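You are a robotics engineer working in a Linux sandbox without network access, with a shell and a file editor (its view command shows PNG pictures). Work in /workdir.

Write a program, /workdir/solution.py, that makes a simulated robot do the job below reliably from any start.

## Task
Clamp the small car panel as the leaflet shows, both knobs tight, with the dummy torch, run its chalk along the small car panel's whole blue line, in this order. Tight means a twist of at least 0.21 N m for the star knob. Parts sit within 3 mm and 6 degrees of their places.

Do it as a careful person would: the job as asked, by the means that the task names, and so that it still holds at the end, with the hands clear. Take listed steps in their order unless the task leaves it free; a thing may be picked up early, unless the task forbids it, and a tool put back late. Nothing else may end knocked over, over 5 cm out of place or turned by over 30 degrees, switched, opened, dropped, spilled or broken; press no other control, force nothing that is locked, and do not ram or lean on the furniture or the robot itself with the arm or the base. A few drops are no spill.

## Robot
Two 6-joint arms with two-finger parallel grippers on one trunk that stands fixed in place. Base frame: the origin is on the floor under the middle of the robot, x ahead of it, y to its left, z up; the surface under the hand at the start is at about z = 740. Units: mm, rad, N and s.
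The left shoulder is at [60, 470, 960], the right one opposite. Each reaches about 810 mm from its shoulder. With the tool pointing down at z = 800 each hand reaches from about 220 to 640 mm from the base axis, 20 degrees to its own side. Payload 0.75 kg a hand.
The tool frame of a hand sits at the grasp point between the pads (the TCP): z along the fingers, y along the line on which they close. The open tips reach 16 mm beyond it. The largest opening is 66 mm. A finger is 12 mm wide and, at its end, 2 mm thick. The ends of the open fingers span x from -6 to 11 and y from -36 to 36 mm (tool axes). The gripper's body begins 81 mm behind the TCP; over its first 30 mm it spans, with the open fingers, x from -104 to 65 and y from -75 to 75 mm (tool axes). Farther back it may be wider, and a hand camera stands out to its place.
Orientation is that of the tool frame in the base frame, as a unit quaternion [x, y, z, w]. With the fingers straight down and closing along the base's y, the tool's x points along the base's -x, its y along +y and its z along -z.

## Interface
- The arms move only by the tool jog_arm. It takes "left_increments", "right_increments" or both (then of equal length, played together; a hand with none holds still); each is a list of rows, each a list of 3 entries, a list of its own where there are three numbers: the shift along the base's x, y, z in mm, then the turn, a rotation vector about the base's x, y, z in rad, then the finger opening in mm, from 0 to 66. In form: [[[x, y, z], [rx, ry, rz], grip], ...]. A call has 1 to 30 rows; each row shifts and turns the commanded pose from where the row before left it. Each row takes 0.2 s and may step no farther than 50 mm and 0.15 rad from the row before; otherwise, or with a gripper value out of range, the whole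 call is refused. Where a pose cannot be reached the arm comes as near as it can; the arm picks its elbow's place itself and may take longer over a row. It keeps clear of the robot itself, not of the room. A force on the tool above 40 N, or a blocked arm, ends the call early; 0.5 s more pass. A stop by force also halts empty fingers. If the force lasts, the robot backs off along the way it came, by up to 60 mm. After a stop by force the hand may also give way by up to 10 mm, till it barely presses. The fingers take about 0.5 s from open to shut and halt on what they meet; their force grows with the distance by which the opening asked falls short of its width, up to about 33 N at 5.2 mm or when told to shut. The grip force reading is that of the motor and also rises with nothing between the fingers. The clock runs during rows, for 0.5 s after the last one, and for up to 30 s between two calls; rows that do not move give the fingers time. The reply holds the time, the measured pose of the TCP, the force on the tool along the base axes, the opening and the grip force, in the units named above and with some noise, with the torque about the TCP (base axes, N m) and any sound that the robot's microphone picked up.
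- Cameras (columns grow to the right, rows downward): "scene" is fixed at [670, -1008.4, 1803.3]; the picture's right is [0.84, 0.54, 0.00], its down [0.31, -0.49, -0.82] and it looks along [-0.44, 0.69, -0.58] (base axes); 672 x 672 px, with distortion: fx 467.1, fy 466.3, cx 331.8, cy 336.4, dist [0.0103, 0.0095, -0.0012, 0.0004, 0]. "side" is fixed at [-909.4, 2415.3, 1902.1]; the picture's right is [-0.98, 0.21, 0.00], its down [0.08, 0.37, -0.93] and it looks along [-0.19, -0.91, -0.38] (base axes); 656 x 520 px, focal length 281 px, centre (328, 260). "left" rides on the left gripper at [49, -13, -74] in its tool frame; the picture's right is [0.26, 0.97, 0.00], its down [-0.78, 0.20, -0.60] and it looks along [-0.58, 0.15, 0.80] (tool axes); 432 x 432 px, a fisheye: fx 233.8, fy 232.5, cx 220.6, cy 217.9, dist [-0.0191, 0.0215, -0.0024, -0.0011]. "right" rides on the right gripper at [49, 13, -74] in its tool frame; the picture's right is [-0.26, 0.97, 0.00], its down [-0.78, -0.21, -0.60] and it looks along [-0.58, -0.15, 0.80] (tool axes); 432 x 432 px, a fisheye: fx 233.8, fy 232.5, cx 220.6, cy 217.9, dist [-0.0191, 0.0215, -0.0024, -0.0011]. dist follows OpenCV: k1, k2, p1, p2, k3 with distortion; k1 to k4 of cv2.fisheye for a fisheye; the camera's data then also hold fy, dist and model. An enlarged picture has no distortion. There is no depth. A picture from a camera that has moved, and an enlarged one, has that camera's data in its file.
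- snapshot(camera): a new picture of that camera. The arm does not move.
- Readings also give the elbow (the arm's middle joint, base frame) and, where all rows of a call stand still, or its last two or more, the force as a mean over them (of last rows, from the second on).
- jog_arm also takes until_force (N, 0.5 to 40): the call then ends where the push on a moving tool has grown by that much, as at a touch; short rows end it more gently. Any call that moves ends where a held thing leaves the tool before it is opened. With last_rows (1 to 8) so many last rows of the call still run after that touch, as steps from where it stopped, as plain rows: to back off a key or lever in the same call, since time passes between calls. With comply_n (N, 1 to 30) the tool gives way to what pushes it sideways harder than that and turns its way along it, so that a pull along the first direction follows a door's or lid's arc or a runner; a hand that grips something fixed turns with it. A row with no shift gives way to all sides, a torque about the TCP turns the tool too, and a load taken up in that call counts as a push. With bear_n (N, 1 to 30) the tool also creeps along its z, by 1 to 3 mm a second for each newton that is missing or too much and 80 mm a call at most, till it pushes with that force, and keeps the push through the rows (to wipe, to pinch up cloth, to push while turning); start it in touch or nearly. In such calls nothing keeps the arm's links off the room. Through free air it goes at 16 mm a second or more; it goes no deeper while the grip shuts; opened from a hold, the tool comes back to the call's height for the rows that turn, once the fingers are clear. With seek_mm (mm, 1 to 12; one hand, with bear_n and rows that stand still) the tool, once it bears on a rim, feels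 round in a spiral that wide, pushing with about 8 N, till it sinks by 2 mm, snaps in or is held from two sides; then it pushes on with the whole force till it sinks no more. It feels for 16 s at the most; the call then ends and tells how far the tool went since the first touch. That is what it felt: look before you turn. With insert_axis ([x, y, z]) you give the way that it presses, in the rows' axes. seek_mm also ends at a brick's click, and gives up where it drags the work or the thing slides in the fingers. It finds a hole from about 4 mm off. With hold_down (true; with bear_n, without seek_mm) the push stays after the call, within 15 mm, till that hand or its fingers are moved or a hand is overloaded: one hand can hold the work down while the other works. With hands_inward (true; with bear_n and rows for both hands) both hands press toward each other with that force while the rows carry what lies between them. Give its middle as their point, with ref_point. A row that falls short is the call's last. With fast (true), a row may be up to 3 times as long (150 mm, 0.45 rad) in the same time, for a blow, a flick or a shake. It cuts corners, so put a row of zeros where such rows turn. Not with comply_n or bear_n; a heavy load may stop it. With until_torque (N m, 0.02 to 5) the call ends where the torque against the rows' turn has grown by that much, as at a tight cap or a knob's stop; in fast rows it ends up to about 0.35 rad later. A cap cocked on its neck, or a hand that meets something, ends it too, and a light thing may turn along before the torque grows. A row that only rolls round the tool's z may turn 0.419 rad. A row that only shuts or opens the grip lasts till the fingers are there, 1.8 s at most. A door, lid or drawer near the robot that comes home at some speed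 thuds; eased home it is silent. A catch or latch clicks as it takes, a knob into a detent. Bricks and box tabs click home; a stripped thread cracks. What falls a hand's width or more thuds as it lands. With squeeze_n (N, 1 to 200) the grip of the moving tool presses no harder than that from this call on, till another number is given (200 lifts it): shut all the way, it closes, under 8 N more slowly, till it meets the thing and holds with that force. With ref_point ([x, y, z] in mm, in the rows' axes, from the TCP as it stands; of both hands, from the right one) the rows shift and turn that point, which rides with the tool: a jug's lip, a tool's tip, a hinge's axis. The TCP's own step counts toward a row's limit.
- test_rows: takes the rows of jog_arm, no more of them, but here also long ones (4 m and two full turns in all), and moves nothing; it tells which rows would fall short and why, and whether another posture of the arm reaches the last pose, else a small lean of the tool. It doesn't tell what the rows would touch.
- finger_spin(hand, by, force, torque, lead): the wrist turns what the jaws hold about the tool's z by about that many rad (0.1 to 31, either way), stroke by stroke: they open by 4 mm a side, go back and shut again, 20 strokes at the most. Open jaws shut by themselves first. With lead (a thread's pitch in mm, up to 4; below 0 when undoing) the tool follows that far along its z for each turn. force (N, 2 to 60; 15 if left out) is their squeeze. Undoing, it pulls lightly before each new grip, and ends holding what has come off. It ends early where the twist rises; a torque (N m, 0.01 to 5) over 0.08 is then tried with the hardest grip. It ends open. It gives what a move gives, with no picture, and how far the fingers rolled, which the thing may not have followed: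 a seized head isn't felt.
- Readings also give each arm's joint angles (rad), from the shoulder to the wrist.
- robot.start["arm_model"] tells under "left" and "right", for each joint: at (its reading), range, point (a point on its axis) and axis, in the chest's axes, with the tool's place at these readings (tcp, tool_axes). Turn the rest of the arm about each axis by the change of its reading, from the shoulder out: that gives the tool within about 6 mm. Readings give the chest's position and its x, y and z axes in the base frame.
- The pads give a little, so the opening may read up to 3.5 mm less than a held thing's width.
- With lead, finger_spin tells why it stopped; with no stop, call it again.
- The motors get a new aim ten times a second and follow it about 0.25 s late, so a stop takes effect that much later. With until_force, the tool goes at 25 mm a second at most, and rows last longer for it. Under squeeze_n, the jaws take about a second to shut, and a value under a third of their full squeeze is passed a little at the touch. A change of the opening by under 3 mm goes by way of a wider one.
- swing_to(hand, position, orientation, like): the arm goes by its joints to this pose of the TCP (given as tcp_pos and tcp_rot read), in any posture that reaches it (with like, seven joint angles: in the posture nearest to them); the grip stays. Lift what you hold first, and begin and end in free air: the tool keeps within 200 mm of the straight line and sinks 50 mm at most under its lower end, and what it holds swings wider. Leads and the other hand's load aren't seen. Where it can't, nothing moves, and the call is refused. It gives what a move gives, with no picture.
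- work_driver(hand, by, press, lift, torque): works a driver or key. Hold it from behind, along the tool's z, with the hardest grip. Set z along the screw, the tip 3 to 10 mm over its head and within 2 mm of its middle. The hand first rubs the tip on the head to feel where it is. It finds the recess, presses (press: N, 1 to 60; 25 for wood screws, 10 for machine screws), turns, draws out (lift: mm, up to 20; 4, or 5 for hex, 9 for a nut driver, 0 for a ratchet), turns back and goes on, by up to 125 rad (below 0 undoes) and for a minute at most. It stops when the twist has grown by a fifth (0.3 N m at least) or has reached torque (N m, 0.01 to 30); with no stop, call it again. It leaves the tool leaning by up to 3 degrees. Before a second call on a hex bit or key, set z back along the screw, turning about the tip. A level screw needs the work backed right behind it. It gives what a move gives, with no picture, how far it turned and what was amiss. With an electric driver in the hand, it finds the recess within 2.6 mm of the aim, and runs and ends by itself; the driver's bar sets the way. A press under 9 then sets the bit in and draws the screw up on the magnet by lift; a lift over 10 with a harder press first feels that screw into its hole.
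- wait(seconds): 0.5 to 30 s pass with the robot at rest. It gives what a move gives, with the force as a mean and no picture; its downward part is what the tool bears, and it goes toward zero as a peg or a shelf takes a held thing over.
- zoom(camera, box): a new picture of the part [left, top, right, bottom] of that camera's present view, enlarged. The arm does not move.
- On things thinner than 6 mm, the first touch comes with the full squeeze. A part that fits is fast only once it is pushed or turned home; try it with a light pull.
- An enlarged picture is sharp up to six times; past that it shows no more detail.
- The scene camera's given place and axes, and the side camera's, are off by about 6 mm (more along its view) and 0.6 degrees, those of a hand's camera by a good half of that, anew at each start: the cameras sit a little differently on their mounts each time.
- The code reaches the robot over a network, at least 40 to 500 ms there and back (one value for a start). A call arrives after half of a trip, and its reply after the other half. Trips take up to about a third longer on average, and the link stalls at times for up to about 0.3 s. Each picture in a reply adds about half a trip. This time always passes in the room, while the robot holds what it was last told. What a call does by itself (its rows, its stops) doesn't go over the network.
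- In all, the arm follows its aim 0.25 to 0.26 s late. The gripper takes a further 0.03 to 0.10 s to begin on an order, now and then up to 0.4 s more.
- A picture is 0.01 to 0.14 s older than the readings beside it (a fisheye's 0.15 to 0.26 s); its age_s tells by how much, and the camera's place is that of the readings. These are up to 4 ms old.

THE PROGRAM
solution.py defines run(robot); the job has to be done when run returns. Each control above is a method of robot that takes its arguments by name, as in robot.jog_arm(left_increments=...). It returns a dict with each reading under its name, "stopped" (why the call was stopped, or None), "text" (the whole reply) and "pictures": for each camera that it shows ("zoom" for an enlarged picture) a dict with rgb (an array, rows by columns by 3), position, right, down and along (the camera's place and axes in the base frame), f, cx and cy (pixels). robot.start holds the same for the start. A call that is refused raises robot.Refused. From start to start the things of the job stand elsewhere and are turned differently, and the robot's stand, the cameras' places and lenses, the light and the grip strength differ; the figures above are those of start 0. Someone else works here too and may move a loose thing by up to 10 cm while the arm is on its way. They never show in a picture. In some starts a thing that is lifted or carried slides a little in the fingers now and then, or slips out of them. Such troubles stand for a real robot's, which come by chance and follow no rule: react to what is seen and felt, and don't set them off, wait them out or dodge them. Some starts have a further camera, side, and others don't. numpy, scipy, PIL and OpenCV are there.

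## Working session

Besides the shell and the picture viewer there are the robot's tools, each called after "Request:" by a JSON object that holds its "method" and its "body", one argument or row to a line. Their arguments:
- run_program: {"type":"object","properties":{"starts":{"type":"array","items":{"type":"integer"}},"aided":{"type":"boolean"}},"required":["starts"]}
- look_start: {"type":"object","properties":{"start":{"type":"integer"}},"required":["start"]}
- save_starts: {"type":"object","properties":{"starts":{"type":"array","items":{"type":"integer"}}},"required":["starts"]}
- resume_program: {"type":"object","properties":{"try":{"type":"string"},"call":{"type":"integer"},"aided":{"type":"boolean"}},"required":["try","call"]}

Start 0 reads:
time: 0.0
left_tcp_pos: [283.3, 56.6, 1059.8]
left_tcp_rot: [0.002, 1.0, 0.01, -0.005]
left_ft_force: [0.8, -0.3, 0.4]
left_ft_torque: [0.0, 0.05, 0.0]
left_width: 66.2
left_grasp_force: 0.1
left_joint angles: [1.075, 0.429, 0.0, 0.969, 0.002, 1.766, 1.07]
left_elbow: [145.5, 312.0, 1208.0]
right_tcp_pos: [342.7, -239.2, 1072.4]
right_tcp_rot: [-0.002, 1.0, -0.007, -0.008]
right_ft_force: [0.2, -0.6, -0.8]
right_ft_torque: [-0.05, 0.04, -0.01]
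right_width: 66.1
right_grasp_force: 0.0
right_joint angles: [0.684, 0.031, 0.0, 1.492, 0.0, 1.639, 0.681]
right_elbow: [114.8, -426.6, 1259.7]
chest position: [0.1, -0.0, 960.1]
chest axes: [[1.0, 0.0004, 0.0], [-0.0004, 1.0, 0.0], [0.0, 0.0, 1.0]]
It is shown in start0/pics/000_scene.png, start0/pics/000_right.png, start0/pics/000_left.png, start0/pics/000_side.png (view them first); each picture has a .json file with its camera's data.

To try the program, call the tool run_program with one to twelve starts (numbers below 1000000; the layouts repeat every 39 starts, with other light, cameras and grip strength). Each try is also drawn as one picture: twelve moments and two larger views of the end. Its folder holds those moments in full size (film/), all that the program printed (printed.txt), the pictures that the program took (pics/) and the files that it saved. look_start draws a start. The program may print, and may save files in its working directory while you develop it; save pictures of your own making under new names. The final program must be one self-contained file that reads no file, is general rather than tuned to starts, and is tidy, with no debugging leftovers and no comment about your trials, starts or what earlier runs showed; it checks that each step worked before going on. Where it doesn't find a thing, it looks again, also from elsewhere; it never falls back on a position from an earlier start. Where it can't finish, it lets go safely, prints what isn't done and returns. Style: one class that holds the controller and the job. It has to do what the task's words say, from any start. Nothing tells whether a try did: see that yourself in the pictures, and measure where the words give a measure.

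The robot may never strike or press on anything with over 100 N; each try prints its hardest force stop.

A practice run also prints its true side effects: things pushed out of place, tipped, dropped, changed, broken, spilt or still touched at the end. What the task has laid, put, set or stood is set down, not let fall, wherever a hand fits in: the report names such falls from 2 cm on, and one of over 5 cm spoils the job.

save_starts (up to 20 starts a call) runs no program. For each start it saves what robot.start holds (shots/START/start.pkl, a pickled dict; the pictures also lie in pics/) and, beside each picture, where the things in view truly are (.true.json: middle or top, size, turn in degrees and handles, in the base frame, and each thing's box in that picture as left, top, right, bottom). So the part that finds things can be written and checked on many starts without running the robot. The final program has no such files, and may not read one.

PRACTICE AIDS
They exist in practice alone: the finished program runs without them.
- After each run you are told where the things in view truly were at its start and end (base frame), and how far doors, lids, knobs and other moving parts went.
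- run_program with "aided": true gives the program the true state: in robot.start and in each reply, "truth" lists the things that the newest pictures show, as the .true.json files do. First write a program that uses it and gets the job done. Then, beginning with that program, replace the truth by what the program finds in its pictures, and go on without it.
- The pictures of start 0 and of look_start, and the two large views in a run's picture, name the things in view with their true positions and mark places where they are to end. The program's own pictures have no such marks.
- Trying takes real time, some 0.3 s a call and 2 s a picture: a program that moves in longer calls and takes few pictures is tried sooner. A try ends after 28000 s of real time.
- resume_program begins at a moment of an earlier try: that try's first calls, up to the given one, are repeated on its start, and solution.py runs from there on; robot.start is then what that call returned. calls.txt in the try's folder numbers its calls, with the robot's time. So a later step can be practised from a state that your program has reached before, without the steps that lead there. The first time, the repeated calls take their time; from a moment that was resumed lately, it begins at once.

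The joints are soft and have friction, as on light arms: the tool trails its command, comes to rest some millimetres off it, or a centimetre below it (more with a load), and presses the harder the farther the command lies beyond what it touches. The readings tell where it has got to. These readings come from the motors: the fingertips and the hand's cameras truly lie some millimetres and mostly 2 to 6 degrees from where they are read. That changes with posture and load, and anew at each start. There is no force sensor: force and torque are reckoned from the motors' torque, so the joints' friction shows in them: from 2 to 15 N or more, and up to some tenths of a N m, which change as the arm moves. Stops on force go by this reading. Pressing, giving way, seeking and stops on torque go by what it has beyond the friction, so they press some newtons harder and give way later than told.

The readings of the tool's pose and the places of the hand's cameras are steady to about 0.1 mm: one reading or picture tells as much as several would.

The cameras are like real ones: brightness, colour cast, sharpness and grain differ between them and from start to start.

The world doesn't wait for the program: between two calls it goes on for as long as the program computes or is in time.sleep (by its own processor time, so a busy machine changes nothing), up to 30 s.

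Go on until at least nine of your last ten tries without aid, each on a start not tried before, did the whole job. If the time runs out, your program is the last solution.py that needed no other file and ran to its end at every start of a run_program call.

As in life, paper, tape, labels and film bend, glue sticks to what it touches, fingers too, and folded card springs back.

```bash
cd /workdir; ls -laR . | head -50; cat start0/pics/*.json; nproc; free -g
```

```text
.:
total 16
drwxr-xr-x  4 agent agent 4096 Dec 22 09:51 .
drwxr-xr-x 22 root  root  4096 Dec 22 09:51 ..
drwxr-xr-x  2 agent agent 4096 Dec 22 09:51 pics
drwxr-xr-x  3 agent agent 4096 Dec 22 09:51 start0

./pics:
total 8
drwxr-xr-x 2 agent agent 4096 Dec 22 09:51 .
drwxr-xr-x 4 agent agent 4096 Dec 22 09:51 ..

./start0:
total 12
drwxr-xr-x 3 agent agent 4096 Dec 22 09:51 .
drwxr-xr-x 4 agent agent 4096 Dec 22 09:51 ..
drwxr-xr-x 2 agent agent 4096 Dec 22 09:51 pics

./start0/pics:
total 1640
drwxr-xr-x 2 agent agent   4096 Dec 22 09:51 .
drwxr-xr-x 3 agent agent   4096 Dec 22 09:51 ..
-rw-r--r-- 1 agent agent    272 Jan  1  1970 000_left.json
-rw-r--r-- 1 agent agent 247538 Jan  1  1970 000_left.png
-rw-r--r-- 1 agent agent    277 Jan  1  1970 000_right.json
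-rw-r--r-- 1 agent agent 263993 Jan  1  1970 000_right.png
-rw-r--r-- 1 agent agent    275 Jan  1  1970 000_scene.json
-rw-r--r-- 1 agent agent 642713 Jan  1  1970 000_scene.png
-rw-r--r-- 1 agent agent    196 Jan  1  1970 000_side.json
-rw-r--r-- 1 agent agent 493128 Jan  1  1970 000_side.png
{"position": [235.4, 42.7, 1134.1], "right": [-0.2527, 0.9674, 0.0207], "down": [0.7822, 0.1917, 0.5928], "along": [0.5695, 0.166, -0.8051], "f": 233.8, "cx": 220.6, "cy": 217.9, "fy": 232.5, "dist": [-0.0191, 0.0215, -0.0024, -0.0011], "model": "fisheye", "age_s": 0.247}{"position": [295.9, -225.2, 1146.7], "right": [0.2513, 0.9678, -0.0171], "down": [0.7855, -0.1936, 0.5878], "along": [0.5656, -0.1612, -0.8088], "f": 233.8, "cx": 220.6, "cy": 217.9, "fy": 232.5, "dist": [-0.0191, 0.0215, -0.0024, -0.0011], "model": "fisheye", "age_s": 0.187}{"position": [670.0, -1008.4, 1803.3], "right": [0.8434, 0.5373, 0.0], "down": [0.3103, -0.4871, -0.8164], "along": [-0.4386, 0.6885, -0.5775], "f": 467.1, "cx": 331.8, "cy": 336.4, "fy": 466.3, "dist": [0.0103, 0.0095, -0.0012, 0.0004, 0], "model": "radial", "age_s": 0.038}{"position": [-909.4, 2415.3, 1902.1], "right": [-0.9778, 0.2094, 0.0], "down": [0.0792, 0.37, -0.9256], "along": [-0.1938, -0.9051, -0.3784], "f": 281.3, "cx": 328.0, "cy": 260.0, "age_s": 0.087}2
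               total        used        free      shared  buff/cache   available
Mem:               3           0           3           0           0           3
Swap:              0           0           0
```

View /workdir/start0/pics/000_scene.png

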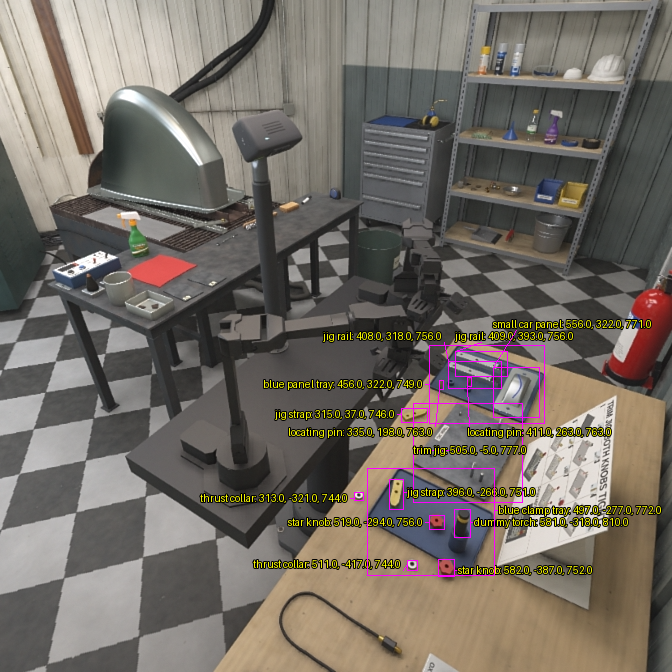

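View /workdir/start0/pics/000_right.png

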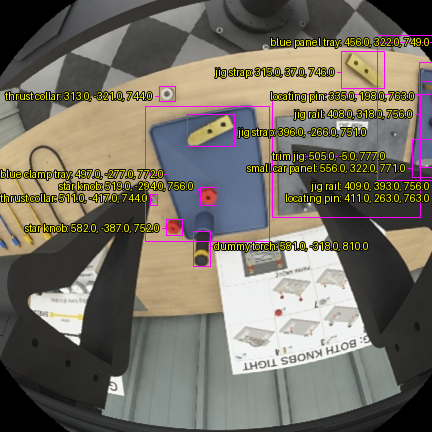

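View /workdir/start0/pics/000_left.png

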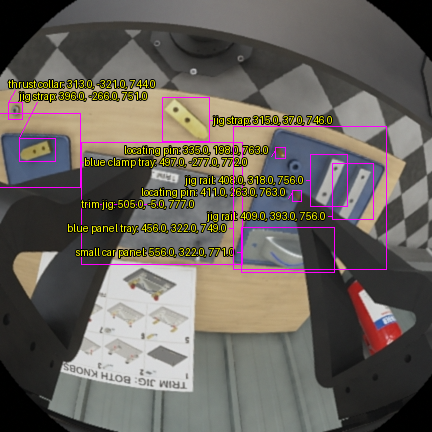

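View /workdir/start0/pics/000_side.png

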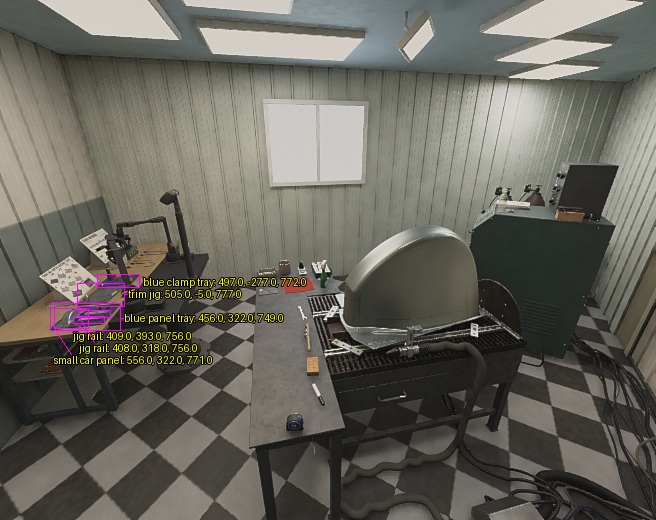

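Request:
{"method": "save_starts", "body": {
  "starts": [0,1,2,3,4,5,6,7,8,9,10,11,12,13,14,15,16,17,18,19]
}}

```text
shots/0: start.pkl, pics/000_scene.true.json, pics/000_right.true.json, pics/000_left.true.json, pics/000_side.true.json
shots/1: start.pkl, pics/000_scene.true.json, pics/000_right.true.json, pics/000_left.true.json, pics/000_side.true.json
shots/2: start.pkl, pics/000_scene.true.json, pics/000_right.true.json, pics/000_left.true.json, pics/000_side.true.json
shots/3: start.pkl, pics/000_scene.true.json, pics/000_right.true.json, pics/000_left.true.json, pics/000_side.true.json
shots/4: start.pkl, pics/000_scene.true.json, pics/000_right.true.json, pics/000_left.true.json, pics/000_side.true.json
shots/5: start.pkl, pics/000_scene.true.json, pics/000_right.true.json, pics/000_left.true.json, pics/000_side.true.json
shots/6: start.pkl, pics/000_scene.true.json, pics/000_right.true.json, pics/000_left.true.json, pics/000_side.true.json
shots/7: start.pkl, pics/000_scene.true.json, pics/000_right.true.json, pics/000_left.true.json, pics/000_side.true.json
shots/8: start.pkl, pics/000_scene.true.json, pics/000_right.true.json, pics/000_left.true.json, pics/000_side.true.json
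shots/9: start.pkl, pics/000_scene.true.json, pics/000_right.true.json, pics/000_left.true.json, pics/000_side.true.json
shots/10: start.pkl, pics/000_scene.true.json, pics/000_right.true.json, pics/000_left.true.json, pics/000_side.true.json
shots/11: start.pkl, pics/000_scene.true.json, pics/000_right.true.json, pics/000_left.true.json, pics/000_side.true.json
shots/12: start.pkl, pics/000_scene.true.json, pics/000_right.true.json, pics/000_left.true.json, pics/000_side.true.json
shots/13: start.pkl, pics/000_scene.true.json, pics/000_right.true.json, pics/000_left.true.json, pics/000_side.true.json
shots/14: start.pkl, pics/000_scene.true.json, pics/000_right.true.json, pics/000_left.true.json, pics/000_side.true.json
shots/15: start.pkl, pics/000_scene.true.json, pics/000_right.true.json, pics/000_left.true.json, pics/000_side.true.json
shots/16: start.pkl, pics/000_scene.true.json, pics/000_right.true.json, pics/000_left.true.json, pics/000_side.true.json
shots/17: start.pkl, pics/000_scene.true.json, pics/000_right.true.json, pics/000_left.true.json, pics/000_side.true.json
shots/18: start.pkl, pics/000_scene.true.json, pics/000_right.true.json, pics/000_left.true.json, pics/000_side.true.json
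shots/19: start.pkl, pics/000_scene.true.json, pics/000_right.true.json, pics/000_left.true.json, pics/000_side.true.json
```

```bash
cd /workdir; ls -R shots/0; python3 -c "
import pickle
d=pickle.load(open('shots/0/start.pkl','rb'))
for k,v in d.items():
    if k!='pictures': print(k,v)
for k,v in d['pictures'].items():
    print(k,{a:(b if a!='rgb' else b.shape) for a,b in v.items()})
"; cat shots/0/pics/*scene.true.json; python3 -c "import cv2,scipy,numpy,sys;print(cv2.__version__,scipy.__version__,numpy.__version__,sys.version)"; pip list 2>/dev/null
```

```text
shots/0:
pics
start.pkl

shots/0/pics:
000_left.json
000_left.png
000_left.true.json
000_right.json
000_right.png
000_right.true.json
000_scene.json
000_scene.png
000_scene.true.json
000_side.json
000_side.png
000_side.true.json
stopped None
text time: 0.0
left_tcp_pos: [283.3, 56.6, 1059.8]
left_tcp_rot: [0.002, 1.0, 0.01, -0.005]
left_ft_force: [0.8, -0.3, 0.4]
left_ft_torque: [0.0, 0.05, 0.0]
left_width: 66.2
left_grasp_force: 0.1
left_joint angles: [1.075, 0.429, 0.0, 0.969, 0.002, 1.766, 1.07]
left_elbow: [145.5, 312.0, 1208.0]
right_tcp_pos: [342.7, -239.2, 1072.4]
right_tcp_rot: [-0.002, 1.0, -0.007, -0.008]
right_ft_force: [0.2, -0.6, -0.8]
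right_ft_torque: [-0.05, 0.04, -0.01]
right_width: 66.1
right_grasp_force: 0.0
right_joint angles: [0.684, 0.031, 0.0, 1.492, 0.0, 1.639, 0.681]
right_elbow: [114.8, -426.6, 1259.7]
chest position: [0.1, -0.0, 960.1]
chest axes: [[1.0, 0.0004, 0.0], [-0.0004, 1.0, 0.0], [0.0, 0.0, 1.0]]
time 0.0
left_tcp_pos [283.3, 56.6, 1059.8]
left_tcp_rot [0.002, 1.0, 0.01, -0.005]
left_ft_force [0.8, -0.3, 0.4]
left_ft_torque [0.0, 0.05, 0.0]
left_width 66.2
left_grasp_force 0.1
left_joint angles [1.075, 0.429, 0.0, 0.969, 0.002, 1.766, 1.07]
left_elbow [145.5, 312.0, 1208.0]
right_tcp_pos [342.7, -239.2, 1072.4]
right_tcp_rot [-0.002, 1.0, -0.007, -0.008]
right_ft_force [0.2, -0.6, -0.8]
right_ft_torque [-0.05, 0.04, -0.01]
right_width 66.1
right_grasp_force 0.0
right_joint angles [0.684, 0.031, 0.0, 1.492, 0.0, 1.639, 0.681]
right_elbow [114.8, -426.6, 1259.7]
chest position [0.1, -0.0, 960.1]
chest axes [[1.0, 0.0004, 0.0], [-0.0004, 1.0, 0.0], [0.0, 0.0, 1.0]]
arm_model {'left': {'at': [1.07477, 0.42918, 0.0, 0.96883, 0.00122, 1.76627, 1.06954], 'range': [[-3.05433, 3.05433], [-1.81514, 1.22173], [0.0, 0.0], [0.03491, 3.10669], [-3.05433, 3.05433], [-1.8326, 2.19911], [-3.05433, 3.05433]], 'point': [[60.0, 470.0, -48.1], [60.0, 470.0, 0.0], [60.0, 470.0, 0.0], [145.2, 312.6, 248.0], [239.0, 139.3, 282.4], [285.8, 52.7, 299.6], [284.6, 54.7, 194.9]], 'axis': [[0.0, 0.0, -1.0], [0.8795, 0.476, 0.0], [0.0, 0.0, 0.0], [0.8795, 0.476, 0.0], [-0.4689, 0.8664, -0.1719], [0.8796, 0.4758, -0.0012], [0.0119, -0.0195, 0.9997]], 'slides': [False, False, False, False, False, False, False], 'tcp': [283.5, 56.6, 99.9], 'tool_axes': [[-0.9999, 0.0046, 0.0112], [0.0048, 0.9998, 0.0194], [-0.0111, 0.0195, -0.9997]]}, 'right': {'at': [0.68452, 0.03194, 0.0, 1.49173, 0.00052, 1.63939, 0.6805], 'range':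 [[-3.05433, 3.05433], [-1.81514, 1.22173], [0.0, 0.0], [0.03491, 3.10669], [-3.05433, 3.05433], [-1.8326, 2.19911], [-3.05433, 3.05433]], 'point': [[60.0, -470.0, -48.0], [60.0, -470.0, 0.0], [60.0, -470.0, 0.0], [113.5, -426.3, 297.9], [268.3, -300.0, 307.4], [345.7, -236.8, 312.1], [343.9, -238.2, 207.4]], 'axis': [[0.0, 0.0, 1.0], [-0.6323, 0.7747, 0.0], [0.0, 0.0, 0.0], [-0.6323, 0.7747, 0.0], [0.7739, 0.6316, 0.0471], [-0.6323, 0.7747, 0.0005], [-0.017, -0.0132, -0.9998]], 'slides': [False, False, False, False, False, False, False], 'tcp': [342.4, -239.5, 112.4], 'tool_axes': [[-0.9999, -0.0031, 0.0162], [-0.0034, 0.9999, -0.0131], [-0.0162, -0.0132, -0.9998]]}}
scene {'position': array([  670. , -1008.4,  1803.3]), 'right': array([0.8434, 0.5373, 0.    ]), 'down': array([ 0.3103, -0.4871, -0.8164]), 'along': array([-0.4386,  0.6885, -0.5775]), 'f': 467.1, 'cx': 331.8, 'cy': 336.4, 'fy': 466.3, 'dist': array([ 0.0103,  0.0095, -0.0012,  0.0004,  0.    ]), 'model': 'radial', 'age_s': 0.038, 'rgb': (672, 672, 3)}
right {'position': array([ 295.9, -225.2, 1146.7]), 'right': array([ 0.2513,  0.9678, -0.0171]), 'down': array([ 0.7855, -0.1936,  0.5878]), 'along': array([ 0.5656, -0.1612, -0.8088]), 'f': 233.8, 'cx': 220.6, 'cy': 217.9, 'fy': 232.5, 'dist': array([-0.0191,  0.0215, -0.0024, -0.0011]), 'model': 'fisheye', 'age_s': 0.187, 'rgb': (432, 432, 3)}
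left {'position': array([ 235.4,   42.7, 1134.1]), 'right': array([-0.2527,  0.9674,  0.0207]), 'down': array([0.7822, 0.1917, 0.5928]), 'along': array([ 0.5695,  0.166 , -0.8051]), 'f': 233.8, 'cx': 220.6, 'cy': 217.9, 'fy': 232.5, 'dist': array([-0.0191,  0.0215, -0.0024, -0.0011]), 'model': 'fisheye', 'age_s': 0.247, 'rgb': (432, 432, 3)}
side {'position': array([-909.4, 2415.3, 1902.1]), 'right': array([-0.9778,  0.2094,  0.    ]), 'down': array([ 0.0792,  0.37  , -0.9256]), 'along': array([-0.1938, -0.9051, -0.3784]), 'f': 281.3, 'cx': 328.0, 'cy': 260.0, 'age_s': 0.087, 'rgb': (520, 656, 3)}
{"time_s": 0.0, "things": [{"name": "trim jig", "centre": [505.0, -5.0, 777.0], "size": [300.0, 210.0, 73.0], "yaw": -94.0, "tilt": 0, "foot_top_z": [740.0, 813.0], "box": [413, 403, 522, 502]}, {"name": "jig rail", "centre": [409.0, 393.0, 756.0], "size": [30.0, 178.0, 22.0], "yaw": -90.0, "tilt": 0, "foot_top_z": [745.0, 767.0], "box": [455, 351, 507, 376]}, {"name": "locating pin", "centre": [411.0, 263.0, 763.0], "size": [10.0, 10.0, 36.0], "yaw": 70.0, "tilt": 0, "foot_top_z": [745.0, 781.0], "box": [467, 377, 471, 386]}, {"name": "jig rail", "centre": [408.0, 318.0, 756.0], "size": [30.0, 178.0, 22.0], "yaw": -90.0, "tilt": 0, "foot_top_z": [745.0, 767.0], "box": [448, 361, 501, 388]}, {"name": "locating pin", "centre": [335.0, 198.0, 763.0], "size": [10.0, 10.0, 36.0], "yaw": -71.0, "tilt": 0, "foot_top_z": [745.0, 781.0], "box": [439, 380, 443, 389]}, {"name": "small car panel", "centre": [556.0, 322.0, 771.0], "size": [248.0, 90.0, 52.0], "yaw": -90.0, "tilt": 0, "foot_top_z": [745.0, 797.0], "box": [493, 367, 539, 417]}, {"name": "jig strap", "centre": [396.0, -266.0, 751.0], "size": [24.0, 83.0, 12.0], "yaw": 17.0, "tilt": 0, "foot_top_z": [745.0, 757.0], "box": [389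, 479, 403, 509]}, {"name": "jig strap", "centre": [315.0, 37.0, 746.0], "size": [24.0, 83.0, 12.0], "yaw": 146.0, "tilt": 0, "foot_top_z": [740.0, 752.0], "box": [401, 408, 427, 422]}, {"name": "thrust collar", "centre": [313.0, -321.0, 744.0], "size": [22.0, 22.0, 8.0], "yaw": 66.0, "tilt": 0, "foot_top_z": [740.0, 748.0], "box": [354, 492, 363, 500]}, {"name": "thrust collar", "centre": [511.0, -417.0, 744.0], "size": [22.0, 22.0, 8.0], "yaw": -10.0, "tilt": 0, "foot_top_z": [740.0, 748.0], "box": [407, 560, 417, 570]}, {"name": "star knob", "centre": [519.0, -294.0, 756.0], "size": [33.0, 33.0, 23.0], "yaw": -26.0, "tilt": 0, "foot_top_z": [745.0, 768.0], "box": [429, 515, 444, 529]}, {"name": "star knob", "centre": [582.0, -387.0, 752.0], "size": [33.0, 33.0, 23.0], "yaw": 77.0, "tilt": 6, "foot_top_z": [739.0, 766.0], "box": [438, 559, 454, 576]}, {"name": "dummy torch", "centre": [581.0, -318.0, 810.0], "size": [25.0, 25.0, 130.0], "yaw": -90.0, "tilt": 1, "foot_top_z": [745.0, 875.0], "box": [454, 509, 470, 537]}, {"name": "blue clamp tray", "centre": [497.0, -277.0, 772.0], "size": [190.0, 270.0, 65.0], "yaw": -90.0, "tilt": 0, "foot_top_z": [740.0, 805.0], "box": [367, 468, 494, 575]}, {"name": "blue panel tray", "centre": [456.0, 322.0, 749.0], "size": [280.0, 320.0, 19.0], "yaw": -90.0, "tilt": 0, "foot_top_z": [740.0, 759.0], "box": [429, 345, 544, 423]}]}4.12.0 1.16.1 2.3.5 3.13.15 (main, Aug  5 2026, 12:25:43) [GCC 15.3.0]
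```

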